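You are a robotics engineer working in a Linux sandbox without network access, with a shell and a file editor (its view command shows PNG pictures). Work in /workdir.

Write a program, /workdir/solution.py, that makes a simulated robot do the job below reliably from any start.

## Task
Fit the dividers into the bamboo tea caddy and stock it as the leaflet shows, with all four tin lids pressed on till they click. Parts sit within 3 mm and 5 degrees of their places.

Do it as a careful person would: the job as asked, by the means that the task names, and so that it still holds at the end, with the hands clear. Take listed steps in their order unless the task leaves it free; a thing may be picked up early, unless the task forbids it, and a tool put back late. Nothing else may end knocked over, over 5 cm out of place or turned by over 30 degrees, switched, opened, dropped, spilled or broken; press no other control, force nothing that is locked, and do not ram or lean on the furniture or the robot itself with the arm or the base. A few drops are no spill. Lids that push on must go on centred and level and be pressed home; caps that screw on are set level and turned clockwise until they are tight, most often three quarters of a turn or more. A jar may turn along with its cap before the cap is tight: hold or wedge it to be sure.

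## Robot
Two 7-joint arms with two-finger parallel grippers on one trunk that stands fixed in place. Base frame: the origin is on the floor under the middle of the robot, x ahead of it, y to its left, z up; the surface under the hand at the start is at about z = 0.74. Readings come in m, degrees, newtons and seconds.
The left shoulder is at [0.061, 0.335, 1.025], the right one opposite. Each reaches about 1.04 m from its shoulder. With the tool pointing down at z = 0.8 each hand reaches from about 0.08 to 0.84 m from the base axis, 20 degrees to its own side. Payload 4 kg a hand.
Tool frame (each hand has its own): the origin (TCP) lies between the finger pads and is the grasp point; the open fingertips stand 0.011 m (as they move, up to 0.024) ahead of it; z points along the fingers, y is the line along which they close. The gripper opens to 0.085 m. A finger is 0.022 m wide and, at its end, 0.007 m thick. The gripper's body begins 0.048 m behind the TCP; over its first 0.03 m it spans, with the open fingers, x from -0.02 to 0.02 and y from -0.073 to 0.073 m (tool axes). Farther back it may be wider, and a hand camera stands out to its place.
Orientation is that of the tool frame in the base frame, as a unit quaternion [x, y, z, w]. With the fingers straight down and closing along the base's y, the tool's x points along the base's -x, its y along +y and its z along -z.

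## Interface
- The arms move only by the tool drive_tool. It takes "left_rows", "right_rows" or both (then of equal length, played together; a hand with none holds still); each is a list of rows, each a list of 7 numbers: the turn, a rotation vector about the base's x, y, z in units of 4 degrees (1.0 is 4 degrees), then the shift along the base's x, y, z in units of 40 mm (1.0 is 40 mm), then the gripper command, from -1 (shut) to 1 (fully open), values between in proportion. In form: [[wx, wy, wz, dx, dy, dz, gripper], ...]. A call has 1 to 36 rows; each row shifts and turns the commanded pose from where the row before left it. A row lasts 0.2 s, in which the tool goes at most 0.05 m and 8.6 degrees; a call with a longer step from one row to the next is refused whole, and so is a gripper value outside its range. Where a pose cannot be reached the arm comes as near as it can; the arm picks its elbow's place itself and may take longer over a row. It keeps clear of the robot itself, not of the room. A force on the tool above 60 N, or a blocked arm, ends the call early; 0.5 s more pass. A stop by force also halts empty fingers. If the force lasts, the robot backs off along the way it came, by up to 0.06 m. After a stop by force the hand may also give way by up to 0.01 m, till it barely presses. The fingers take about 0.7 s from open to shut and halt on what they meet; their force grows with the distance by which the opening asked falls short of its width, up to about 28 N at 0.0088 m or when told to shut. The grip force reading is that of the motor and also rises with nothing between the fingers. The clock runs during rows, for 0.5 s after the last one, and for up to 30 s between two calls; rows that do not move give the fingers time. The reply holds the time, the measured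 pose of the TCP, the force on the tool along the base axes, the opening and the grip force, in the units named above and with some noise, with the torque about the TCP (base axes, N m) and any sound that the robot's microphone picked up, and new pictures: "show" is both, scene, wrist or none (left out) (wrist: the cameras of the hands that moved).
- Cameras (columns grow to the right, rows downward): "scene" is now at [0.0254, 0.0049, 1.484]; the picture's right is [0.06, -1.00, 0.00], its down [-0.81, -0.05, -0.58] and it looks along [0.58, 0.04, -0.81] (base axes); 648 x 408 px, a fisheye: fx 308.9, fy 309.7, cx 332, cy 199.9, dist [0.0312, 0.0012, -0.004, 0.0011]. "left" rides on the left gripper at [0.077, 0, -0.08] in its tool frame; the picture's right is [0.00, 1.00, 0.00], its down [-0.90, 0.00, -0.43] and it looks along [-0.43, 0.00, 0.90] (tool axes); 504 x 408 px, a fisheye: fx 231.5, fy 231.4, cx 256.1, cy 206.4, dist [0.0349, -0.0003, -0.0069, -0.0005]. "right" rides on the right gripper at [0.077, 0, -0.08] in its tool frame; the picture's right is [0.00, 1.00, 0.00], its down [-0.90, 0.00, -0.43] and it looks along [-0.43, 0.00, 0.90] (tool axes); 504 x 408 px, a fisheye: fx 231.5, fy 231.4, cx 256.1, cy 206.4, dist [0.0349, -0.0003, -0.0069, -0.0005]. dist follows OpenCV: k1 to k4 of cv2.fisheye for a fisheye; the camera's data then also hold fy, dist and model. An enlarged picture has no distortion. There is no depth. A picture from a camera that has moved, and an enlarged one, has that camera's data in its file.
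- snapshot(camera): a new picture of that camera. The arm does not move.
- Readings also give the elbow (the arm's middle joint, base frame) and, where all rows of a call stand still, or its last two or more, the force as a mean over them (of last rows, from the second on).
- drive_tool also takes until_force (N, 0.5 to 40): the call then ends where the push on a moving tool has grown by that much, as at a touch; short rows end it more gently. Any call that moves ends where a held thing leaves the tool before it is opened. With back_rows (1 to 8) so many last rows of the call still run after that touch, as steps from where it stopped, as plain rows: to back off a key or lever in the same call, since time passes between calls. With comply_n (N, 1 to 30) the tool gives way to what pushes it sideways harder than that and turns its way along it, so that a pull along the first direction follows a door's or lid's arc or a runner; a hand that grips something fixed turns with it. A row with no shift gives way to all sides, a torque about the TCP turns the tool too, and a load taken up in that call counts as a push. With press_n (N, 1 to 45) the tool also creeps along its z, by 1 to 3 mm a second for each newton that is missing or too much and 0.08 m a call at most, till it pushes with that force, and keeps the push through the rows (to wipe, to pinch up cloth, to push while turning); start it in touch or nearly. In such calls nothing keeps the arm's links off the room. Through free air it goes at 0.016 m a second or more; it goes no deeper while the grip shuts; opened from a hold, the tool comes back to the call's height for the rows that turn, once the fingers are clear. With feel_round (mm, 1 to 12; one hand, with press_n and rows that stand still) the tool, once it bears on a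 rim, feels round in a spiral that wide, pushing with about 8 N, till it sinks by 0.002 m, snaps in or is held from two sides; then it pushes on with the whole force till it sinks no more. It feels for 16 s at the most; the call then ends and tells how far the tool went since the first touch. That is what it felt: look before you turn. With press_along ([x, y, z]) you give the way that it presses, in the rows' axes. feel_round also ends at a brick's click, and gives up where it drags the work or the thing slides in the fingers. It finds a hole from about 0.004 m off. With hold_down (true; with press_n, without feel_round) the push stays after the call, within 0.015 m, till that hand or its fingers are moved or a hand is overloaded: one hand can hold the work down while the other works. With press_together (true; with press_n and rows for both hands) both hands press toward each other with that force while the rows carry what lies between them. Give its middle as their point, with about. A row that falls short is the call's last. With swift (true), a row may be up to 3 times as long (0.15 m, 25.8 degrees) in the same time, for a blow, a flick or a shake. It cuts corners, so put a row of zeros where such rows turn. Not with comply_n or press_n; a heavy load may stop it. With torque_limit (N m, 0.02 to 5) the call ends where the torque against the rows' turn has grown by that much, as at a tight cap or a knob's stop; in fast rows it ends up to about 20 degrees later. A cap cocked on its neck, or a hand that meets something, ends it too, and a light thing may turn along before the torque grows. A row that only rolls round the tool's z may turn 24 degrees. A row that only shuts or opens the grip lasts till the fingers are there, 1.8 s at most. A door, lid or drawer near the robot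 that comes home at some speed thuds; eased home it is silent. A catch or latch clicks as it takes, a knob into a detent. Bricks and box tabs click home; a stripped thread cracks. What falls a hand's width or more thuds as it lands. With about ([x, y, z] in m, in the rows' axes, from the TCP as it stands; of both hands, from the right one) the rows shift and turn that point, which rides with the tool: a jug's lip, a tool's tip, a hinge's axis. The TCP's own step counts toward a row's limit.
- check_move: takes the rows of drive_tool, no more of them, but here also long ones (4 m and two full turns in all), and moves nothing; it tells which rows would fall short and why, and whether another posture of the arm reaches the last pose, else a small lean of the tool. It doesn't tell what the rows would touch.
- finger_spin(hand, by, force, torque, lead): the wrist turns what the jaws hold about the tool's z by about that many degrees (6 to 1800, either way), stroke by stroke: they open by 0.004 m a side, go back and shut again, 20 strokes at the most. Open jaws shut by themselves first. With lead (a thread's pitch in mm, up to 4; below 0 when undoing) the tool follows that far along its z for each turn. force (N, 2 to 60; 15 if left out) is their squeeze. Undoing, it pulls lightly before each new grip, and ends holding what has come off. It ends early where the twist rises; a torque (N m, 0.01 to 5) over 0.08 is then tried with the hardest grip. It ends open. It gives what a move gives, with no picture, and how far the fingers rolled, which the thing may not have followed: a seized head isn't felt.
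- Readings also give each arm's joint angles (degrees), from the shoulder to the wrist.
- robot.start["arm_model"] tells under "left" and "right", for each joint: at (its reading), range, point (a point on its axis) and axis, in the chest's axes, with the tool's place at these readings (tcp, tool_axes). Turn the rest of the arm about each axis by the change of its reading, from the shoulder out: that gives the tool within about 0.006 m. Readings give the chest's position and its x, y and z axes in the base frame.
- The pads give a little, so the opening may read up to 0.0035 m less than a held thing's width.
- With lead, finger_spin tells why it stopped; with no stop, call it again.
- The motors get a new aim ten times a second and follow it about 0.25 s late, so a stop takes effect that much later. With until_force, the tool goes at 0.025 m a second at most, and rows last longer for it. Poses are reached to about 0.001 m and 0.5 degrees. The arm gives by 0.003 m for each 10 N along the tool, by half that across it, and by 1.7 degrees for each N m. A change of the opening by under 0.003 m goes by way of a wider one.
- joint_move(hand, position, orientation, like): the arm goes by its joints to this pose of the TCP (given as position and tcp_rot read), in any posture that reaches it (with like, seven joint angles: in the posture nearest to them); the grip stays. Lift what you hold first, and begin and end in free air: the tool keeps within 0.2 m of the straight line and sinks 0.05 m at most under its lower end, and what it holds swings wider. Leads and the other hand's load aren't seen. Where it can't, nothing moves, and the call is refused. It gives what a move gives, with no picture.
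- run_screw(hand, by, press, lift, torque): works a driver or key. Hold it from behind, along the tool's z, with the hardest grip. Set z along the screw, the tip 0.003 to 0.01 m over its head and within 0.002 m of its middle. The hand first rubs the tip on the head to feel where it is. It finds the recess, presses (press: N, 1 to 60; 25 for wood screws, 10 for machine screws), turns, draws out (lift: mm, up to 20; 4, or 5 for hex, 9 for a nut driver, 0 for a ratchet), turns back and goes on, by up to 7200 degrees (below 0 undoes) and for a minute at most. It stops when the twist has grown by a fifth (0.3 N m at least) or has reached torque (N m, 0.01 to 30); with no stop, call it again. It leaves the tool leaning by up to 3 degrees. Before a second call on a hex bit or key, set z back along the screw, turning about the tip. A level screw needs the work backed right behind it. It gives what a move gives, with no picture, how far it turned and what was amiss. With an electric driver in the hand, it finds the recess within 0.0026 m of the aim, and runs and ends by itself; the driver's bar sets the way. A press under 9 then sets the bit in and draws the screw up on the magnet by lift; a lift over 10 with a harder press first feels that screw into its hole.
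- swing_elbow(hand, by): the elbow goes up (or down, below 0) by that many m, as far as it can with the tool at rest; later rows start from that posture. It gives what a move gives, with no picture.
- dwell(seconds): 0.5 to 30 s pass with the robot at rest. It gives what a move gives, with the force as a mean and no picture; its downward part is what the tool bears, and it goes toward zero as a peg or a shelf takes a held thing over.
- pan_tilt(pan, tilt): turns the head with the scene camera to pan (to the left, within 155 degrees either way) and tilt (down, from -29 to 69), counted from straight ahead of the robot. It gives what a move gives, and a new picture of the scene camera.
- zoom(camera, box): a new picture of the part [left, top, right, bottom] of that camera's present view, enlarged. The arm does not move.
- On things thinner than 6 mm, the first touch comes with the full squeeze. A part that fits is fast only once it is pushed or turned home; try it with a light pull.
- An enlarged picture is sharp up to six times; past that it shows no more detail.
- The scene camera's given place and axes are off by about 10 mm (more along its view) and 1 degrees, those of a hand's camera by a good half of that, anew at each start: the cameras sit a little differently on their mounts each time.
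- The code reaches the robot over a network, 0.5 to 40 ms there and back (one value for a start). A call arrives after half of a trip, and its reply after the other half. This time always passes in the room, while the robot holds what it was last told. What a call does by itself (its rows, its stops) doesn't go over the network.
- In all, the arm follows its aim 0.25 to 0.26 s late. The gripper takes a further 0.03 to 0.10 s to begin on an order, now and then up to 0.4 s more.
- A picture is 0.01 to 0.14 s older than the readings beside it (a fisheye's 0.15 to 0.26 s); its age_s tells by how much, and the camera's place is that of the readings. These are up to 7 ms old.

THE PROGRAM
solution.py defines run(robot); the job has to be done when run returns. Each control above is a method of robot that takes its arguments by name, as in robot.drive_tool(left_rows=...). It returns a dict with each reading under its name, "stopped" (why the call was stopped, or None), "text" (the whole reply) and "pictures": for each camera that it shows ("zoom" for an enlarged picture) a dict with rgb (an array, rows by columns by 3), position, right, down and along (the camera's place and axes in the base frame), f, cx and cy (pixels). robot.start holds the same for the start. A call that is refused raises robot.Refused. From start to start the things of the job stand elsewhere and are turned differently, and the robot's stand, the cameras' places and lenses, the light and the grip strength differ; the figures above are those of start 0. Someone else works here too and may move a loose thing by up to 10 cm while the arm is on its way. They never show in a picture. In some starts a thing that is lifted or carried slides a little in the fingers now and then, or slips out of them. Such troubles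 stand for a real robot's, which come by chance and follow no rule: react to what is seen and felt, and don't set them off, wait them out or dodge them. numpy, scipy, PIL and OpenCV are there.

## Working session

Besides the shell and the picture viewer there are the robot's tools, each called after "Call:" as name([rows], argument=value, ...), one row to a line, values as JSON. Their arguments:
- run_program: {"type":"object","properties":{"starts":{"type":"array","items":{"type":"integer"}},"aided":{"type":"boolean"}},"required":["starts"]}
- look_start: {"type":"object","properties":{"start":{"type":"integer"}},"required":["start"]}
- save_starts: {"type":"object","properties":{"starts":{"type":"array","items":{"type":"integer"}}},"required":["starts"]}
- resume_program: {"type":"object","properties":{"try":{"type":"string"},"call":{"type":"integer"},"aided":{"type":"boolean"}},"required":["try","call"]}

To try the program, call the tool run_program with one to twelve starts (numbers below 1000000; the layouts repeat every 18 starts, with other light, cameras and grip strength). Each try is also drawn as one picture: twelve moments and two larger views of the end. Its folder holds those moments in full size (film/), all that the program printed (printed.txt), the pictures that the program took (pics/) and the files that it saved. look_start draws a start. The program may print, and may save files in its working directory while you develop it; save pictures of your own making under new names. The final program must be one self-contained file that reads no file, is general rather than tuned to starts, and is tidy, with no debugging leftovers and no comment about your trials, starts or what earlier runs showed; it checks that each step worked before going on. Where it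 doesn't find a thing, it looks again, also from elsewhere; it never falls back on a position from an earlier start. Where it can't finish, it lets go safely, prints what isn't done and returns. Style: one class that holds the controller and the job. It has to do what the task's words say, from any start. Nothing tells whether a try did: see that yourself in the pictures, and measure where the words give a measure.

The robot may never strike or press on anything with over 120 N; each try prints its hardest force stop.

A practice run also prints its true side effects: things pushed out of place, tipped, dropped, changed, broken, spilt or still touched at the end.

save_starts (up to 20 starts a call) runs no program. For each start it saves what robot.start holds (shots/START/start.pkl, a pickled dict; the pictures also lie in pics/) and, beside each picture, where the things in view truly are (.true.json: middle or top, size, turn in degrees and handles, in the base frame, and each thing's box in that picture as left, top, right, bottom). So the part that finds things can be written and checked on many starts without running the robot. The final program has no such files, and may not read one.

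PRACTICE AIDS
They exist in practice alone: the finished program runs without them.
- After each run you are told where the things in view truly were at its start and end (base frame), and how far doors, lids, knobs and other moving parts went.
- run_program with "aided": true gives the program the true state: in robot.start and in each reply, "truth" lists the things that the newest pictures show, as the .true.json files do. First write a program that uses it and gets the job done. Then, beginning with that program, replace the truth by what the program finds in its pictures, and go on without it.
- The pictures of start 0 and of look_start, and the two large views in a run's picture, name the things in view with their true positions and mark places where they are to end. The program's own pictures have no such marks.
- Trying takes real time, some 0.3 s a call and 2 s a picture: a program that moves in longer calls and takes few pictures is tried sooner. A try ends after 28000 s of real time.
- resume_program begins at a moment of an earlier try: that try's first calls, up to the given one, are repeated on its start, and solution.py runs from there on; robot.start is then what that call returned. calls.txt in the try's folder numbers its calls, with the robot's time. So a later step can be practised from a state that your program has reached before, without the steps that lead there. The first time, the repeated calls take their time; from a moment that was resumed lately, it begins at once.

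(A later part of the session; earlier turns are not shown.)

```bash
cd /workdir; ls; ls runs | tail -20; wc -l main.py; cat dev/drop.py; cat dev/wrap.py
```

```text
__pycache__
col.py
core.py
dev
explore1.py
g2.py
g3.py
geo1.py
geo_leaf.py
main.py
mont.py
pics
runs
sheet.py
shots
solution.py
start0
tmp
truth.py
vis.py
017_start14
017_start15
017_start16
017_start18
017_start3
017_start4
017_start5
017_start8
017_start9
020_start117
020_start119
020_start125
021_start11
021_start16
021_start5
021_start9
022_start11
022_start16
022_start5
022_start9
1438 main.py
"""development only: tips parts over, to practise the recovery"""
from wrap import *
TIP={'tin':(20,-45,0),'packet':(10,-35,0),'pot':(20,-35,0),'lid':(40,-75,0),'divider':(0,0,35)}
class Drop(Job):
    def tip(s,t):
        gl,lean,roll=TIP[t.kind.family]; s.head('drop '+t.name)
        plans=s.plans(t,s.solids(t))
        p=min(plans,key=lambda p:p.cost+abs(np.degrees(np.arcsin(p.grasp[2,0]))-gl)/2); p.put=p.pick; h=p.hand
        lean+=np.degrees(np.arcsin(p.grasp[2,0]))-gl
        spots=[t.F[:3,3]]
        if t.kind.family=='divider': spots=[F[:3,3] for F in s.bare_spots(M.NS(solids=[M.drum(.03,0,.01)]))]; s.rng.shuffle(spots)
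        hold=M.inverse(p.grasp); sk=M.apply(hold,np.vstack([M.skin(x,.008) for x in t.kind.solids])); P=np.vstack([sk,M.hand_skin(t.kind.width+.025)]); S=s.solids(t); opts=[]
        for q in spots[:8]:
          for turn in range(-140,141,20):
            st=np.r_[q[:2],1.,M.bearing(h,q)+turn,lean,roll*s.rng.choice([-1,1])]; F=M.hand_frame(st); st[:2]+=q[:2]-M.apply(F,sk).mean(0)[:2]
            st[2]+=s.table+.02-M.apply(F,P)[:,2].min()
            for up in np.arange(0,.15,.02):
                u=st+up*M.LIFT
                if s.crowding(M.apply(M.hand_frame(u),P),S)<1:
                    opts.append((M.strain(h,u)+M.strain(h,u+.1*M.LIFT)+up*30+s.rng.random(),u)); break
        c,st=min(opts,key=lambda o:o[0]); log('  drop cost',c,st.round(2))
        if c==np.inf: return
        s.grip(p); s.travel(h,M.column(h,st,s.safe_height(h))[-1]); s.move(h,[st],.02,2); t.F=s.held_frame(); s.held=None
        s.set_gap(h,t.kind.width+.025); s.rise(h); s.lost=t; s.head('dropped '+t.name); s.recover()
    def run(s):
        s.rng=np.random.default_rng(len(s.jobs[0])); s.persist(s.survey,3)
        if s.state: s.recover()
        for name in s.jobs:
            try:
                t=min([t for t in s.loose() if t.name==name],key=lambda t:s.ways_out(t,s.solids(t)))
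                if t.kind is t.kind.upright: s.persist(lambda:(t.kind is t.kind.upright and s.tip(t)) or True,3)
                _,b,place=next(x for x in STEPS0 if x[0]==name and not any(u.goal is x[2] for u in s.things) and (x[1]=='caddy' or any(u.name==x[1] and u.kind is M.KINDS[x[1]] and u.place is not None for u in s.things)))
                s.stock([t],next(u for u in s.things if u.name==b),place)
            except Exception: log(traceback.format_exc()); s.lost=None; s.stand_clear()
        s.stand_clear(); s.head('end')
def go(robot,sets,state=None):
    j=Drop(Tap(robot)); j.t0=time.time(); j.c0=time.process_time(); j.limit=None; j.state=state
    import os; j.jobs=sets[int(os.getcwd().split('start')[-1])]
    try:
        if state: j.load(state)
        j.run()
    except Exception: log(traceback.format_exc())
"""development wrapper: logs what main.py does"""
import sys, time, pickle, traceback, functools, importlib, copy
sys.path.insert(0,'/workdir')
import numpy as np
import main as M
np.set_printoptions(suppress=True,linewidth=200)
LOG=open('dev.txt','w')
def log(*a): print(*a,file=LOG,flush=True)
M.print=lambda *a:(log('  !!',*a),print(*a))
def fs(F): 
    e=M.Rotation.from_matrix(F[:3,:3]).as_euler('ZYX',degrees=True); return f"[{F[0,3]*1e3:.1f} {F[1,3]*1e3:.1f} {F[2,3]*1e3:.1f} | {e[0]:.1f} {e[1]:.1f} {e[2]:.1f}]"
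class Tap:
    def __init__(s,r): s.r=r; s.start=r.start; s.Refused=r.Refused; s.n=0; s.truth=[]; s.keys=set(r.start)
    def __getattr__(s,n):
        def f(**k):
            o=getattr(s.r,n)(**k); s.n+=1
            if o.get('truth'): s.truth=o['truth']
            extra={a:b for a,b in o.items() if a not in s.keys and a not in('truth','taken') and 'mean force' not in a and 'joints allow' not in a and not a.startswith('stopped')}
            h=[a[:-5] for a in k if a.endswith('_rows')]
            if o.get('stopped') or extra or 'press_n' in k:
                log(f"     #{s.n} t={o.get('time_s')} {n}",{a:b for a,b in k.items() if 'rows' not in a},*[(o[x+'_position'],o[x+'_force'],o[x+'_finger_gap']) for x in h],(o.get('stopped') or '').split('; the commanded')[0].replace('the force on the tool changed by as much as was asked','touch'),extra or '')
            return o
        return f
_fit=M.fit; _search=M.search; QUIET=[0]
ALL={**M.KINDS,**{f'{n}/{i}':f for n,k in M.KINDS.items() for i,f in enumerate(getattr(k,'fallen',[]))}}
def kname(w): return next((n for n,k in ALL.items() if k.wire is w),'caddy+')
def fit(wire,F,views,spread,*a,**k):
    r=_fit(wire,F,views,spread,*a,**k)
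    if not QUIET[0]: log(f"      fit {kname(wire)} q={r.quality:.2f} n={r.count} d={fs(M.inverse(F)@r.F)}")
    return r
def search(kind,views,area,*a,**k):
    R=_search(kind,views,area,*a,**k); r=R[0]
    if not QUIET[0] and (area[2]-area[0]>.36 or r.score<.6): log(f"      search {kname(kind.wire)} {r.score:.2f} {fs(r.F)}",[round(float(x.score),2) for x in R[1:]])
    return R
M.fit=fit; M.search=search
class Job(M.TeaCaddyJob):
    def true(s,t):
        c=[u for u in s.robot.truth if t.name.split()[0] in u['name'] and t.name.split()[-1] in u['name']]
        if not c: return ''
        u=min(c,key=lambda u:np.linalg.norm(u['centre'][:2]-t.F[:2,3]))
        F=M.frame(u['centre'],u['yaw']); mid=M.apply(t.F@getattr(t.kind,'rest',np.eye(4)),[.0285,0,.022] if t.name=='caddy' else [0,0,M.KINDS[t.name].height/2])
        return f"TRUE-err {((mid-u['centre'])*1e3).round(1)} yaw {M.wrap(M.yaw_of(t.F)-u['yaw'],90) if t.kind.turn else 0:.1f} tilt {u['tilt']}"
    def look(s,c):
        v=super().look(c); v.n=s.robot.n
        d={k:x for k,x in vars(v).items()}; d.pop('rgb')
        pickle.dump(dict(view=d,things=dump(s.things),held=s.held and (kname(s.held.thing.kind.wire),s.held_frame()),truth=s.robot.truth,table=s.table,gains=s.gains,pose=None if c=='scene' else s.pose(c)),open(f'view{v.n:04d}.pkl','wb'))
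        if s.things[2:]: log(f"    look #{v.n} {c}",'' if c=='scene' else f"land {fs(M.inverse(s.aim[c])@s.pose(c))} j {np.round(s.now[c+'_joint angles']).astype(int)}")
        return v
    def calibrate(s,c,v,fixed=None):
        QUIET[0]=1
        try: F=super().calibrate(c,v,fixed)
        finally: QUIET[0]=0
        log('calib',c,fs(s.mount[c]),fs(F)); return F
    def survey(s):
        if s.state: return True
        super().survey()
        for t in s.things: log('  ',t.name,fs(t.F),s.true(t))
        return True
    def save(s):
        pickle.dump(dict(things=dump(s.things),mount=s.mount,table=s.table,gap=s.gap,gains=s.gains,aim=s.aim,parked=s.parked,lost=s.lost and [t is s.lost for t in s.things].index(True)),open(f'state{s.robot.n:04d}.pkl','wb'))
    def load(s,fn):
        D=pickle.load(open(fn,'rb')); s.things=undump(D.pop('things')); s.caddy=s.things[0]; vars(s).update(D); s.lost=s.lost and s.things[s.lost]
    def head(s,name): log(f"== {name} #{s.robot.n} t={s.now['time_s']} real {time.time()-s.t0:.0f} cpu {time.process_time()-s.c0:.0f}"); s.save()
    def stock(s,parts,base,place):
        s.head(parts[0].name)
        if s.limit is not None and s.done()>=s.limit: raise LookupError('dev limit')
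        super().stock(parts,base,place)
    def done(s): return sum((t.place is not None)+(t.kind is M.KINDS['shut tin']) for t in s.things)
    def review(s):
        s.head('review'); r=super().review(); log('  FINAL',final(s.robot.truth)); return r
    def grip(s,p):
        if p.first: log(f'  via {p.first.hand} cost {p.cost:.1f} lean {np.degrees(np.arcsin(p.grasp[2,0])):.0f} to {p.put.station.round(3)}'); p.first.put=p.put; return super().grip(p)
        log(f"  pick {p.thing.name} {p.hand} cost {p.cost:.1f} room {p.room} from {p.pick.station.round(3)} ({p.pick.cost:.1f}) to {p.put.station.round(3)} ({p.put.cost:.1f})",'ASIDE' if p.aside is not None else '')
        super().grip(p); log('  picked',s.now[p.hand+'_finger_gap'],s.now[p.hand+'_gripper_force'],s.now[p.hand+'_force'])
    def inspect(s,c):
        super().inspect(c); d=M.inverse(s.held.gripped)@s.held.F
        log('    held',fs(d),s.true(s.held.thing),'caddy',s.true(s.caddy),'SLID' if np.linalg.norm(d[:3,3])>.003 or M.tilt_of(d)>2.5 else '')
    def recover(s):
        t=s.lost
        if t:
            log('  LOST at',fs(t.F)); s.look('scene'); log('  LOST truth',[(u['name'],np.round(u['centre'],3).tolist(),u['yaw'],u['tilt']) for u in s.robot.truth if t.name.split()[0] in u['name'] and t.name.split()[-1] in u['name']])
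        super().recover()
    def locate_fallen(s,t,views,*a):
        QUIET[0]=1; c=time.process_time()
        try: r=super().locate_fallen(t,views,*a)
        finally: QUIET[0]=0
        log(f'  FOUND {r} {kname(t.kind.wire)}',t.F is not None and fs(t.F),s.true(t) if t.F is not None else '',[v.n for v in views],f'cpu {time.process_time()-c:.0f}'); return r
    def meeting(s,*a):
        r=super().meeting(*a)
        if s.held: log('    meeting',r.cost,getattr(r,'turn',0),np.round(getattr(r,'station',0),2))
        return r
    def close_on(s,*a):
        super().close_on(*a); log('    closed',{h:(s.now[h+'_force'],s.now[h+'_finger_gap'],np.round(s.now[h+'_joint angles']).astype(int).tolist()) for h in M.SHOULDER if h not in s.parked})
    def settle(s):
        n=s.robot.n; super().settle(); log('    settle',(s.robot.n-n)//2,((s.held_frame()-s.caddy.F@s.held.thing.goal)[:3,3]*1e3).round(1))
    def misfit(s,t,views):
        r=super().misfit(t,views); log(f'  misfit {t.name} {r*1e3:.1f}',fs(M.inverse(s.caddy.F@t.goal)@t.F),s.true(t)); return r
def dump(T): return [(t.name,t.F,t.place,t.goal,kname(t.kind.wire)) for t in T]
def undump(T): return [M.NS(name=n,kind=ALL[k],F=F,place=p,goal=g) for n,F,p,g,k in T]
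def final(T):
    """true errors of tins and packets, in the frame of the dividers"""
    try:
        c=[u for u in T if 'caddy' in u['name']][0]; L=[u for u in T if 'long' in u['name']][0]
        C=M.frame(c['centre'],c['yaw'])@M.frame([-.0285,0,0]); out=[]
        for n,b,p in STEPS0[4:]:
            u=[u for u in T if n.split()[0] in u['name'] and n!='lid']
            if u: out.append(n[:3]+str(((M.apply(M.inverse(C),u[0]['centre'])-p[:3,3])[:2]*1e3).round(1)))
        return ' '.join(out)
    except Exception as e: return repr(e)
STEPS0=list(M.STEPS)
def go(robot,limit=None,state=None):
    j=Job(Tap(robot)); j.t0=time.time(); j.c0=time.process_time(); j.limit=limit; j.state=state
    try:
        if state: j.load(state); M.STEPS[:]=M.STEPS[j.done():]
        j.run()
    except Exception: log(traceback.format_exc()); print(traceback.format_exc())
    log(f"END t={j.now['time_s']} real {time.time()-j.t0:.0f} cpu {time.process_time()-j.c0:.0f}")
```

```bash
cd /workdir; sed -n 1,520p main.py
```

```text
"""Fits the dividers into the bamboo tea caddy and stocks it as the leaflet shows.

Lengths are in metres and angles in degrees. A thing's frame lies in the middle of its
underside. A hand's frame lies at the TCP, with x toward its camera and z toward the wrist.
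A station is a pose of the hand, written as [x, y, z, heading, lean, roll].
"""
from contextlib import suppress
from functools import lru_cache
from types import SimpleNamespace as NS

import cv2
import numpy as np
from scipy.ndimage import gaussian_filter1d
from scipy.optimize import least_squares
from scipy.spatial.transform import Rotation

EX, EY, UP = np.eye(3)
LIFT = np.eye(6)[2]
HALF_TURN = np.diag([-1., -1., 1., 1.])


# ---------------------------------------------------------------- frames

def frame(position=(0, 0, 0), yaw=0., pitch=0., roll=0.):
    (cy, cp, cr), (sy, sp, sr) = (f(np.radians([yaw, pitch, roll])) for f in (np.cos, np.sin))
    x, y, z = position
    return np.array([[cy * cp, cy * sp * sr - sy * cr, cy * sp * cr + sy * sr, x],
                     [sy * cp, sy * sp * sr + cy * cr, sy * sp * cr - cy * sr, y],
                     [-sp, cp * sr, cp * cr, z], [0, 0, 0, 1]])


def nudge(step):
    """The frame for a small step: three shifts in millimetres, then a rotation vector."""
    F = frame(np.asarray(step[:3]) / 1000)
    F[:3, :3] = Rotation.from_rotvec(step[3:], degrees=True).as_matrix()
    return F


def inverse(F):
    return np.linalg.inv(F)


def apply(F, points):
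    return np.asarray(points) @ F[:3, :3].T + F[:3, 3]


def yaw_of(F):
    return np.degrees(np.arctan2(F[1, 0], F[0, 0]))


def tilt_of(F):
    return np.degrees(np.arccos(min(F[2, 2], 1)))


def wrap(angle, period=360):
    return (angle + period / 2) % period - period / 2


def hand_frame(station):
    return frame(station[:3], station[3], -station[4], station[5])


# ---------------------------------------------------------------- shapes
# A wire is an array of edge points, each with its place, its direction and two face normals.
# A point shows as an edge where exactly one of its two faces is turned toward the camera.

def edges(points, along, face=UP, other=-UP):
    return np.stack(np.broadcast_arrays(points, along, face, other), 1).astype(float)


def line(a, b, face=UP, other=-UP, step=.003):
    a, b = np.array(a, float), np.array(b, float)
    length = np.linalg.norm(b - a)
    n = max(1, round(length / step))
    return edges(a + np.outer((np.arange(n) + .5) / n, b - a), (b - a) / length, face, other)


def rectangle(hx, hy, z, face=None, step=.003):
    """With a face (1 up, -1 down, 0 hidden) it is where that level face meets upright walls; without, it always shows."""
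    corners = np.array([[hx, -hy, z], [hx, hy, z], [-hx, hy, z], [-hx, -hy, z]])
    return np.vstack([line(a, b, *((UP, -UP) if face is None else (out, face * UP)), step)
                      for a, b, out in zip(corners, np.roll(corners, -1, 0), (EX, EY, -EX, -EY))])


def circle(r, z, face=None, x=0., n=60):
    angle = np.arange(n) * 2 * np.pi / n
    out = np.c_[np.cos(angle), np.sin(angle), np.zeros(n)]
    return edges(out * r + [x, 0, z], np.cross(UP, out), *((UP, -UP) if face is None else (out, face * UP)))


def patch(inner, outer, z, x=0.):
    return np.vstack([circle(r, z, x=x, n=16) for r in np.linspace(inner, outer, 3)])


def strip(x0, x1, hy, z):
    return np.vstack([line([x0, y, z], [x1, y, z]) for y in np.linspace(-hy, hy, 5)])


def posts(hx, hy, top, step):
    return np.vstack([line([a * hx, b * hy, 0], [a * hx, b * hy, top], a * EX, b * EY, step) for a in (1, -1) for b in (1, -1)])


def flanks(r, bottom, top, step=.005):
    out = circle(1, 0, n=72)[:, 0]
    return np.vstack([line(r * (a + b) / 2 + bottom * UP, r * (a + b) / 2 + top * UP, a, b, step)
                      for a, b in zip(out, np.roll(out, 1, 0))])


def box(hx, hy, top):
    return np.vstack([rectangle(hx, hy, top, 1), rectangle(hx, hy, 0, -1), posts(hx, hy, top, .003)])


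def can(r, bottom, top):
    return np.vstack([circle(r, top, 1), circle(r, bottom, -1), flanks(r, bottom, top, .003)])


def placed(wire, F):
    return np.concatenate([apply(F, wire[:, :1]), wire[:, 1:] @ F[:3, :3].T], 1)


def block(x, y, z, radius=0.):
    """A solid from its three spans; the radius rounds its upright edges."""
    lo, hi = np.sort([x, y, z]).T
    return NS(middle=(lo + hi) / 2, half=(hi - lo) / 2, radius=radius)


def drum(r, bottom, top, x=0.):
    return block((x - r, x + r), (-r, r), (bottom, top), r)


def skin(solid, step):
    """Points all over the surface of a solid."""
    axes = [np.linspace(-h, h, int(np.ceil(2 * h / step)) + 1) for h in solid.half]
    points = np.stack(np.meshgrid(*axes), -1).reshape(-1, 3)
    points = points[np.isclose(abs(points), solid.half).any(1)]
    if solid.radius:
        points[:, :2] *= solid.radius / np.maximum(np.linalg.norm(points[:, :2], axis=1, keepdims=True), solid.radius)
    return points + solid.middle


def distance(points, F, solid):
    """How far each point lies outside a solid of a thing at F."""
    q = abs(apply(inverse(F), points) - solid.middle) - solid.half + [solid.radius, solid.radius, 0]
    side = np.hypot(*np.maximum(q[:, :2], 0).T) + np.minimum(q[:, :2].max(1), 0) - solid.radius
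    return np.hypot(np.maximum(side, 0), np.maximum(q[:, 2], 0)) + np.minimum(np.maximum(side, q[:, 2]), 0)


# ---------------------------------------------------------------- the robot

SHOULDER = {'left': np.array([.06, .33, 1.025]), 'right': np.array([.06, -.33, 1.025])}
OTHER, SIDE = {'left': 'right', 'right': 'left'}, {'left': 1, 'right': -1}
UPPER_ARM, FOREARM, HAND = .4208, .3143, .3095
REACH = .722                 # shoulder to wrist, a little short of the straight arm
POSTURE = [-50, 15, 0, 90, 0, 75, 0]
OPEN = .085
TOOL = np.diag([1., -1., -1., 1.])
HAND_BODY = [block((-.02, .02), (-.073, .073), (.05, .095)), drum(.0375, .09, .13), drum(.048, .13, .31),
             block((-.056, -.03), (-.018, .018), (.078, .125)), block((.03, .098), (-.018, .018), (.076, .12)),
             block((0, .08), (-.045, .045), (.13, .17))]


def fingertip(gap):
    """How far the fingertips stand ahead of the TCP."""
    return np.sqrt(.0575 ** 2 - (gap / 2 - .0057) ** 2) - .033


def fingers(gap):
    tip, inner = -fingertip(gap), gap / 2
    return [block((-x, x), (side * y0, side * y1), (z0, z1)) for side in (1, -1) for x, y0, y1, z0, z1 in (
        (.011, inner, inner + .008, tip, tip + .04), (.011, inner, inner + .014, tip + .006, tip + .045),
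        (.018, inner, inner + .033, tip + .042, tip + .065), (.02, 0, inner + .033, .049, .09))]


@lru_cache
def hand_skin(*gaps):
    return np.vstack([skin(s, .008) for gap in gaps for s in fingers(gap)] + [skin(s, .016) for s in HAND_BODY])


def wrist_of(station):
    return apply(hand_frame(station), HAND * UP)


def bearing(hand, point):
    x, y, _ = point - SHOULDER[hand]
    return np.degrees(np.arctan2(y, x))


def station_of(hand, F):
    ahead = bearing(hand, apply(F, HAND * UP))
    lean, roll = np.degrees([np.arcsin(np.clip(F[2, 0], -1, 1)), np.arctan2(F[2, 1], F[2, 2])])
    return np.array([*F[:3, 3], ahead + wrap(yaw_of(F) - ahead), lean, roll])


def within_reach(hand, station):
    """The station, drawn in level toward the shoulder as far as the arm needs."""
    arm = wrist_of(station) - SHOULDER[hand]
    excess = 1 - np.sqrt(REACH ** 2 - arm[2] ** 2) / np.hypot(*arm[:2])
    return station - np.r_[arm[:2] * max(excess, 0), 0, 0, 0, 0]


def strain(hand, station):
    """How near a station is to the limits of the arm; infinite beyond them. The hand has to droop from the forearm."""
    wrist = wrist_of(station)
    arm = wrist - SHOULDER[hand]
    length, twist = np.linalg.norm(arm), abs(station[3] - bearing(hand, wrist))
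    if not .28 < length < REACH + 1e-6 or twist > 150 or wrist[0] < .22:
        return np.inf
    slope = np.arcsin(arm[2] / length) - np.arccos((FOREARM ** 2 + length ** 2 - UPPER_ARM ** 2) / (2 * FOREARM * length))
    forearm = frame(yaw=bearing(hand, wrist), pitch=-np.degrees(slope))
    back, _, droop = np.degrees(np.arcsin(hand_frame(station)[:3, 2] @ forearm[:3, :3] * (1 - 1e-9)))
    if back > 20 or droop < 8:
        return np.inf
    return (twist / 150) ** 4 + max(length - .69, .38 - length, 0) / .04 + max(25 - droop, 0) / 10


def column(hand, station, top):
    """The way up from a station to a height: straight while the arm reaches, then drawn in."""
    heights = np.linspace(station[2], max(top, station[2]), int(max(top - station[2], 0) / .012) + 2)
    return [within_reach(hand, np.r_[station[:2], z, station[3:]]) for z in heights]


def blend(a, b, t, pull=0.):
    """A station between two others. The wrist goes straight, or in a bow pulled toward the robot."""
    station = a + t * (b - a)
    station[:2] += (wrist_of(a) + t * (wrist_of(b) - wrist_of(a)) - wrist_of(station))[:2]
    station[0] -= pull * np.sin(np.pi * t)
    return station


def paced(way, step, eased=False):
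    """Stations along a way, one for each row, at most a step apart."""
    way = np.array(way)
    moves = np.diff(way, axis=0)
    rows = np.maximum(np.linalg.norm(moves[:, :3], axis=1) / step, (np.hypot(moves[:, 3], moves[:, 4]) + abs(moves[:, 5])) / 8)
    done = np.r_[0, np.cumsum(rows + 1e-9)]
    count = int(done[-1] * 1.34) + 2 if eased else int(done[-1]) + 1
    t = np.arange(1, count + 1) / count
    if eased:
        t = np.where(t < .25, 8 / 3 * t ** 2, np.where(t > .75, 1 - 8 / 3 * (1 - t) ** 2, 4 / 3 * t - 1 / 6))
    return list(np.stack([np.interp(t * done[-1], done, values) for values in way.T], 1))


# ---------------------------------------------------------------- the things
# A colour is (hue, hue tolerance, least and most saturation, least and most brightness).
# A cue is (wire, colour, sign): a level wire that lies on an edge (no colour), on that colour, or off it.

TABLE = .74
RIM, FLOOR, PITCH, RING, LID_SEAT = .044, .008, .069, .174, .0565
BROWN, WALNUT, POWDER = (23, 12, .25, .7, .2, .68), (20, 14, .28, 1, 0, .62), (15, 14, .2, .65, .1, .5)
WHITE, STEEL, MIRROR = (0, 180, 0, .18, .72, 1), (0, 180, 0, .16, .3, 1), (0, 180, 0, .45, .1, 1)
STICKS = (40, 8, .27, .7, .1, .9)


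def cue(wire, colour=None, sign=1):
    return NS(wire=wire, colour=colour, sign=sign)


def part(family, turn, height, width, depth, solids, cues, wire, squeeze=.01, offsets=(0,), play=False, marks=()):
    """A kind of part. It looks the same after its turn (0: round) and has play if its place does not centre it.

    The fingers close across its width, at one of the offsets along x, and reach down its sides by the depth.
    """
    kind = NS(family=family, turn=turn, height=height, width=width, depth=depth, solids=solids, cues=cues, wire=wire,
              squeeze=squeeze, offsets=offsets, play=play, marks=list(marks), fallen=[], leeway=np.array([3, 3, 8, 8, 8, 4 * bool(turn)]))
    kind.upright = kind
    return kind


def may_lie(kind, rest, height, width, depth, **traits):
    """Adds a way in which a part lies after a fall. The rest is its usual frame in the frame of the lying part.

    Marks are cues on any face that tell the two ends apart.
    """
    points = apply(rest, np.vstack([skin(s, .004) for s in kind.solids]))
    lying = part(kind.family, 360, height, width, depth, [block(*zip(points.min(0), points.max(0)))], squeeze=kind.squeeze, **traits)
    lying.upright, lying.rest = kind, rest
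    lying.leeway[3] *= bool(kind.turn)
    kind.fallen.append(lying)
    return kind


def tin(body, powder):
    rim, rest = np.vstack([circle(.0285, .062), circle(.0255, .062)]), frame([-.031, 0, .0285], pitch=90)
    kind = part('tin', 0, .062, .057, .015, [drum(.0285, 0, .062)], play=True,
                cues=[cue(rim), cue(circle(.027, .062), body), cue(patch(.004, .014, .052), powder)],
                wire=np.vstack([rim, circle(.0285, 0, 0), flanks(.0285, 0, .062)]))
    end, lettering = placed(patch(.002, .01, .058), rest), strip(.016, .025, .016, .055)
    return may_lie(kind, rest, .057, .057, .04, wire=placed(can(.0285, 0, .062), rest),
                   cues=[cue(rectangle(.031, .0285, .0285)), cue(strip(-.025, .025, .014, .054), body), cue(rectangle(.045, .04, .0285), body, -1)],
                   marks=[cue(end, powder), cue(placed(end, HALF_TURN), powder, -1), cue(lettering, body, -1), cue(placed(lettering, HALF_TURN), body)])


def packet(colour):
    half, height = .0274, .115
    top, side = rectangle(half, half, height), 2 * half
    kind = part('packet', 90, height, .056, .028, [block((-.028, .028), (-.028, .028), (0, height))], squeeze=.007, play=True,
                cues=[cue(top), cue(patch(.008, .024, height), colour)],
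                wire=np.vstack([top, rectangle(half, half, 0, 0), posts(half, half, height, .005)]))
    return may_lie(kind, frame([-height / 2, 0, half], pitch=90), side, .056, .032, wire=box(height / 2, half, side),
                   cues=[cue(rectangle(height / 2, half, side)), cue(rectangle(.054, .024, side), colour)],
                   marks=[cue(circle(.0165, side, x=-.0105), colour, -1), cue(strip(.012, .019, .015, side), colour)])


def divider(half, offsets, slots, slots_up):
    top = rectangle(half, .0025, .044)
    cues = [cue(top), cue(line([-half, 0, .044], [half, 0, .044]), BROWN), cue(line([-half, 0, .02], [half, 0, .02]), WALNUT)]
    for side in (1, -1):
        cues += [cue(line([side * (half + a), 0, .044], [side * (half + a + .012), 0, .044]), WALNUT, sign) for a, sign in ((-.014, 1), (.004, -1))]
    notches = [x + d for x in slots for d in (-.004, .004) if slots_up and x]
    ends = [line([x, -.0012, .044], [x, .0012, .044], step=.0004) for x in (half, -half, *notches)]
    kind = part('divider', 180, .044, .005, .022, [block((-half, half), (-.0025, .0025), (0, .044))], offsets=offsets, cues=cues,
                wire=np.vstack([top, rectangle(half, .0025, 0, 0), posts(half, .0025, .044, .0015), *ends]))
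    sides = [line([x + d, 0, .005], [x + d, .02 if slots_up else -.02, .005], step=.0008) for x in slots for d in (-.0028, .0028)]
    return may_lie(kind, frame([0, -.022, .0025], roll=-90), .005, .044, .0045, offsets=(.045, -.045), wire=np.vstack([box(half, .022, .005), *sides]),
                   cues=[cue(rectangle(half, .022, .005)), cue(rectangle(half - .005, .016, .005), WALNUT), cue(rectangle(half + .007, .03, .005), WALNUT, -1)])


def lid(family='lid', z=0.):
    top = circle(.0285, z + .0075)
    return part(family, 0, z + .023, .018, .0125, [drum(.0285, 0, z + .0075), drum(.009, z + .0075, z + .023)], play=True,
                cues=[cue(top), cue(circle(.009, z + .02)), cue(patch(.002, .006, z + .02), BROWN), cue(patch(.018, .025, z + .0075), STEEL)],
                wire=np.vstack([top, flanks(.009, z + .01, z + .021, .002)]))


def loose_lid():
    rest, wire = frame([-.003, 0, .022], pitch=147), np.vstack([circle(.023, 0), circle(.028, .0055)])
    return may_lie(lid(), rest, .035, .057, .027, wire=placed(wire, rest),
                   cues=[cue(circle(.028, .017) * [.84, 1, 1]), cue(circle(.023, .022, x=-.0036) * [.84, 1, 1]), cue(patch(.002, .014, .022), MIRROR)])


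def pot():
    rest = frame([-.024, 0, .02], pitch=90)
    kind = part('pot', 0, .098, .04, .056, [drum(.02, 0, .06), drum(.013, .06, .098)],
                cues=[cue(circle(.0115, .097)), cue(circle(.0195, .06)), cue(patch(.003, .011, .097), STICKS), cue(patch(.002, .009, .08), STICKS),
                      cue(circle(.0165, .06), (0, 180, 0, 1, 0, .45))],
                wire=np.vstack([circle(.019, .06), circle(.0115, .097, n=30), circle(.0197, 0, 0), flanks(.0197, 0, .06)]))
    wire = np.vstack([flanks(.0197, 0, .06, .002), circle(.0197, 0, -1), circle(.0197, .06, 0), flanks(.012, .064, .097, .002), circle(.012, .097, 1, n=30)])
    return may_lie(kind, rest, .04, .04, .031, wire=placed(wire, rest),
                   cues=[cue(placed(rectangle(.03, .0197, .02), frame([.006, 0, 0]))), cue(strip(-.018, .03, .006, .038), STEEL),
                         cue(strip(.042, .068, .007, .029), STICKS), cue(placed(rectangle(.0185, .012, .024), frame([.0545, 0, 0])))])


def caddy():
    rim = np.vstack([rectangle(.1455, .0765, RIM, step=.004), rectangle(.1355, .0665, RIM, step=.004)])
    walls = [block((s * .1355, s * .1455), (-.0765, .0765), (0, RIM)) for s in (1, -1)]
    walls += [block((-.1455, .1455), (s * .0665, s * .0765), (0, RIM)) for s in (1, -1)]
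    bamboo = np.vstack([rectangle(.14, .071, RIM), rectangle(.1, .03, RIM)])
    return NS(family='caddy', turn=180, wire=rim, cues=[cue(rim), cue(bamboo, (37, 13, .35, .85, .4, 1))],
              ring=np.vstack([circle(.021, .023, x=RING), circle(.0257, .026, x=RING)]),
              solids=[*walls, block((-.1355, .1355), (-.0665, .0665), (0, FLOOR)), drum(.026, 0, .026, RING)])


def leaflet():
    def across(t):
        return line([.147 * t, -.2125, .005 + .265 * t], [.147 * t, .2125, .005 + .265 * t], step=.006)
    sides = [line([0, y, .005], [.147, y, .27], step=.006) for y in (-.2125, .2125)]
    return NS(family='leaflet', turn=360, wire=np.vstack([across(0), across(1), *sides]),
              cues=[cue(across(0)), cue(across(1))] + [cue(across(t), WHITE) for t in (.3, .6, .95)],
              solids=[block((.147 * k / 8, .16), (-.215, .215), (.27 * k / 8, .27 * (k + 1) / 8)) for k in range(8)])


KINDS = {
    'caddy': caddy(), 'leaflet': leaflet(),
    'red packet': packet((0, 10, .55, 1, .4, 1)), 'green packet': packet((128, 22, .45, 1, .25, 1)),
    'yellow packet': packet((52, 12, .55, 1, .6, 1)), 'purple packet': packet((275, 22, .4, 1, .3, 1)),
    'black tin': tin((0, 180, 0, .4, 0, .3), POWDER), 'blue tin': tin((218, 16, .22, 1, .2, 1), (0, 180, 0, .2, .65, 1)),
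    'orange tin': tin((21, 8, .5, 1, .4, 1), POWDER), 'pink tin': tin((-8, 18, .17, .6, .5, 1), (45, 40, 0, .33, .65, 1)),
    'lid': loose_lid(), 'shut tin': lid('tin', LID_SEAT), 'stirrer pot': pot(),
    'long divider': divider(.139, [0], (-PITCH, 0, PITCH), slots_up=True),
    'short divider': divider(.07, [.024, -.024], [0], slots_up=False),
}

# The leaflet's steps in their order: the part, what takes it, and where. The caddy's x points at its ring.
CELLS = PITCH * np.array([-1.5, -.5, .5, 1.5])
TINS = [f'{colour} tin' for colour in ('black', 'blue', 'orange', 'pink')]
PACKETS = [f'{colour} packet' for colour in ('red', 'green', 'yellow', 'purple')]
STEPS = [('long divider', 'caddy', frame([0, 0, FLOOR])),
         *[('short divider', 'caddy', frame([x, 0, FLOOR], 90)) for x in (-PITCH, 0, PITCH)],
         *[(name, 'caddy', frame([x, -PITCH / 2, FLOOR])) for name, x in zip(TINS, CELLS)],
         *[('lid', name, frame([0, 0, LID_SEAT])) for name in TINS],
         *[(name, 'caddy', frame([x, PITCH / 2, FLOOR])) for name, x in zip(PACKETS, CELLS)],
         ('stirrer pot', 'caddy', frame([RING, 0, FLOOR]))]


def new_thing(name, F=None):
    """F is where it stands. Once it is in the caddy, place is where it sits there and goal where it belongs."""
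    return NS(name=name, kind=KINDS[name], F=F, place=None, goal=None)


# ---------------------------------------------------------------- pictures

def project(view, points, camera=None):
    F = view.F if camera is None else camera
    v = (points - F[:3, 3]) @ F[:3, :3]
    if view.dist is None:
        return v[..., :2] / np.maximum(v[..., 2:], 1e-3) * view.f + view.c
    r = np.hypot(v[..., 0], v[..., 1]) + 1e-12
    angle = np.arctan2(r, v[..., 2])
    bent = angle * np.polyval([*view.dist[::-1], 1], np.minimum(angle ** 2, 2))
    return v[..., :2] * (bent / r)[..., None] * view.f + view.c


def sample(image, pixels):
    grid = pixels.reshape(len(pixels), -1, 2).astype(np.float32)
    return cv2.remap(image, grid, None, cv2.INTER_LINEAR, borderMode=cv2.BORDER_REPLICATE).reshape(*pixels.shape[:-1], -1)


def visible(view, points, solids, margin):
    """Which points lie in the picture, hidden neither by the fingers nor by the solids."""
    pixels = project(view, points)
    seen = (pixels > 5).all(1) & (pixels < np.array(view.rgb.shape[1::-1]) - 6).all(1)
    if view.dist is not None:
        seen &= np.hypot(*(pixels - view.c).T) < 1.06 * view.f[0]
    for F, solid, grow in [(*s, 0) for s in view.fingers] + [(*s, margin) for s in solids]:
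        into = inverse(F)
        eye = apply(into, view.F[:3, 3])
        ray = apply(into, points[seen]) - eye + 1e-9
        a, b = ((solid.middle + s * (solid.half + grow) - eye) / ray for s in (1, -1))
        enter, leave = np.minimum(a, b).max(1), np.maximum(a, b).min(1)
        seen[seen] = (enter > leave) | (enter > 1) | (leave < 0)
    return seen


def trace(view, wire, F, spread, solids, margin):
    """Where a wire's edges should show in a view, and how each of the six small steps shifts them."""
    points, along, face, other = placed(wire, F).swapaxes(0, 1)
    eye = view.F[:3, 3] - points
    keep = ((face * eye).sum(1) > 0) != ((other * eye).sum(1) > 0)
    facing = keep.sum()
    keep[keep] = visible(view, points[keep], solids, margin)
    if keep.sum() < 8:
        return None
    local, pixels = wire[keep, 0], project(view, points[keep])
    tangent = project(view, points[keep] + along[keep] * 1e-4) - pixels
    tangent /= np.linalg.norm(tangent, axis=1, keepdims=True) + 1e-12
    normal = tangent[:, ::-1] * [1, -1]
    shifts = [((project(view, apply(F @ nudge(step), local)) - pixels) * normal).sum(1) * 100 for step in np.diag(spread) / 100]
    return NS(view=view, local=local, pixels=pixels, tangent=tangent, normal=normal, shifts=np.stack(shifts, 1), share=len(local) / facing)


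def contrast(track, reach):
    """The strength of an edge across each traced point, at every half pixel out to the reach."""
    across = np.arange(-2 * reach - 2, 2 * reach + 3)[:, None, None] / 2
    beside = np.array([[-1.5], [0], [1.5]])
    pixels = track.pixels[:, None, None] + across * track.normal[:, None, None] + beside * track.tangent[:, None, None]
    colours = sample(track.view.rgb, pixels).mean(2)
    return np.linalg.norm(colours[:, 4:] - colours[:, :-4], axis=2)


def nearest_edges(strength, guess):
    """For each point, the offset in pixels of the edge nearest to the guess, and its weight."""
    offsets = (np.arange(strength.shape[1]) - strength.shape[1] // 2) / 2
    inner = strength[:, 1:-1]
    peak = (inner >= strength[:, 2:]) & (inner > strength[:, :-2])
    i = (peak * inner * np.exp(-((offsets[1:-1] - guess[:, None]) / 2.1) ** 2)).argmax(1)
    k = np.arange(len(strength))
    a, b, c = strength[k, i], strength[k, i + 1], strength[k, i + 2]
    found = offsets[i + 1] + np.clip((a - c) / np.minimum(a - 2 * b + c, -1e-6) / 4, -.5, .5)
    return found, peak[k, i] * b ** 2 / (b ** 2 + 150) / (1 + ((found - guess) / .6) ** 2)


def best_step(strength, shifts, reach):
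    """A coarse-to-fine random search for the step that lays most points on edges."""
    random = np.random.default_rng(0)
    every = len(strength) // 400 + 1
    gain, shifts = strength[::every] / (strength[::every] + 20), shifts[::every]
    pool = np.zeros((1, 6))
    for scale, count in ((1.2, 4000), (.5, 2000), (.25, 1500), (.12, 1000), (.06, 600), (.03, 600)):
        blurred = gaussian_filter1d(gain, np.clip(scale * reach / 4, .5, 4), axis=1)
        pool = np.vstack([pool, random.choice(pool, count) + scale * random.normal(size=(count, 6)) * shifts.any(0)])
        index = np.clip(2 * (pool @ shifts.T + reach) + .5, 0, 4 * reach).astype(int)
        score = blurred[np.arange(len(gain)), index].mean(1) - .002 * (pool ** 2).sum(1)
        pool = pool[np.argsort(-score)[:25]]
    return pool[0]


def fit(wire, F, views, spread, solids=(), margin=.002):
    """Lays a wire on the edges in the views. The spread is how far off F may be, as a step of nudge."""
    spread, total = np.array(spread, float), np.zeros(6)
    for stage in range(3):
        tracks = [t for t in (trace(v, wire, F, spread, list(solids), margin) for v in views) if t]
        if not tracks:
            return NS(F=F, quality=0., count=0, tracks=[])
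        shifts = np.vstack([t.shifts for t in tracks])
        reach = 5 if stage else int(np.clip(3 * np.linalg.norm(shifts, axis=1).max(), 5, 70))
        strength = np.vstack([contrast(t, reach) for t in tracks])
        step = np.zeros(6) if stage else best_step(strength, shifts, reach)
        for _ in range(4):
            found, weight = nearest_edges(strength, shifts @ step)
            step = np.linalg.solve(shifts.T @ (shifts * weight[:, None]) + np.eye(6), shifts.T @ (weight * found) - total)
        total += step
        F = F @ nudge(step * spread)
    cuts = np.cumsum([len(t.local) for t in tracks])[:-1]
    for t, offset, w in zip(tracks, np.split(found, cuts), np.split(weight, cuts)):
        t.found, t.weight = t.pixels + offset[:, None] * t.normal, w
    return NS(F=F, quality=weight.mean(), count=len(weight), tracks=tracks)


def gains_for(views):
    """The gains that undo a camera's exposure and colour cast. Floor and fingers, the dark things, are a warm grey."""
    pixels = np.vstack([v.raw[::2, ::2].reshape(-1, 3) for v in views]).astype(np.float32)
    dark = pixels[(pixels.min(1) > 15) & (pixels.max(1) < 110)]
    return (1.06, 1, .9) / np.median(dark / dark[:, 1:2], axis=0) * 190 / np.percentile(pixels[:, 1], 85)


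def develop(view, gains):
    view.rgb = np.minimum(view.raw * gains, 255).astype(np.float32)
    return view


def likeness(hsv, colour):
    hue, tolerance, s0, s1, v0, v1 = colour
    h, s, v = np.moveaxis(hsv, -1, 0)
    off = np.maximum.reduce([(abs(wrap(h - hue)) - tolerance) / 8, (s0 - s) / .1, (s - s1) / .1, (v0 - v) / .1, (v - v1) / .1])
    return np.clip(1 - off, 0, 1)


def agreement(cues, F, views, solids):
    """How well the colours in the views suit the cues of a thing at F, from 0 to 1. What none of them shows counts one half."""
    matches = []
```

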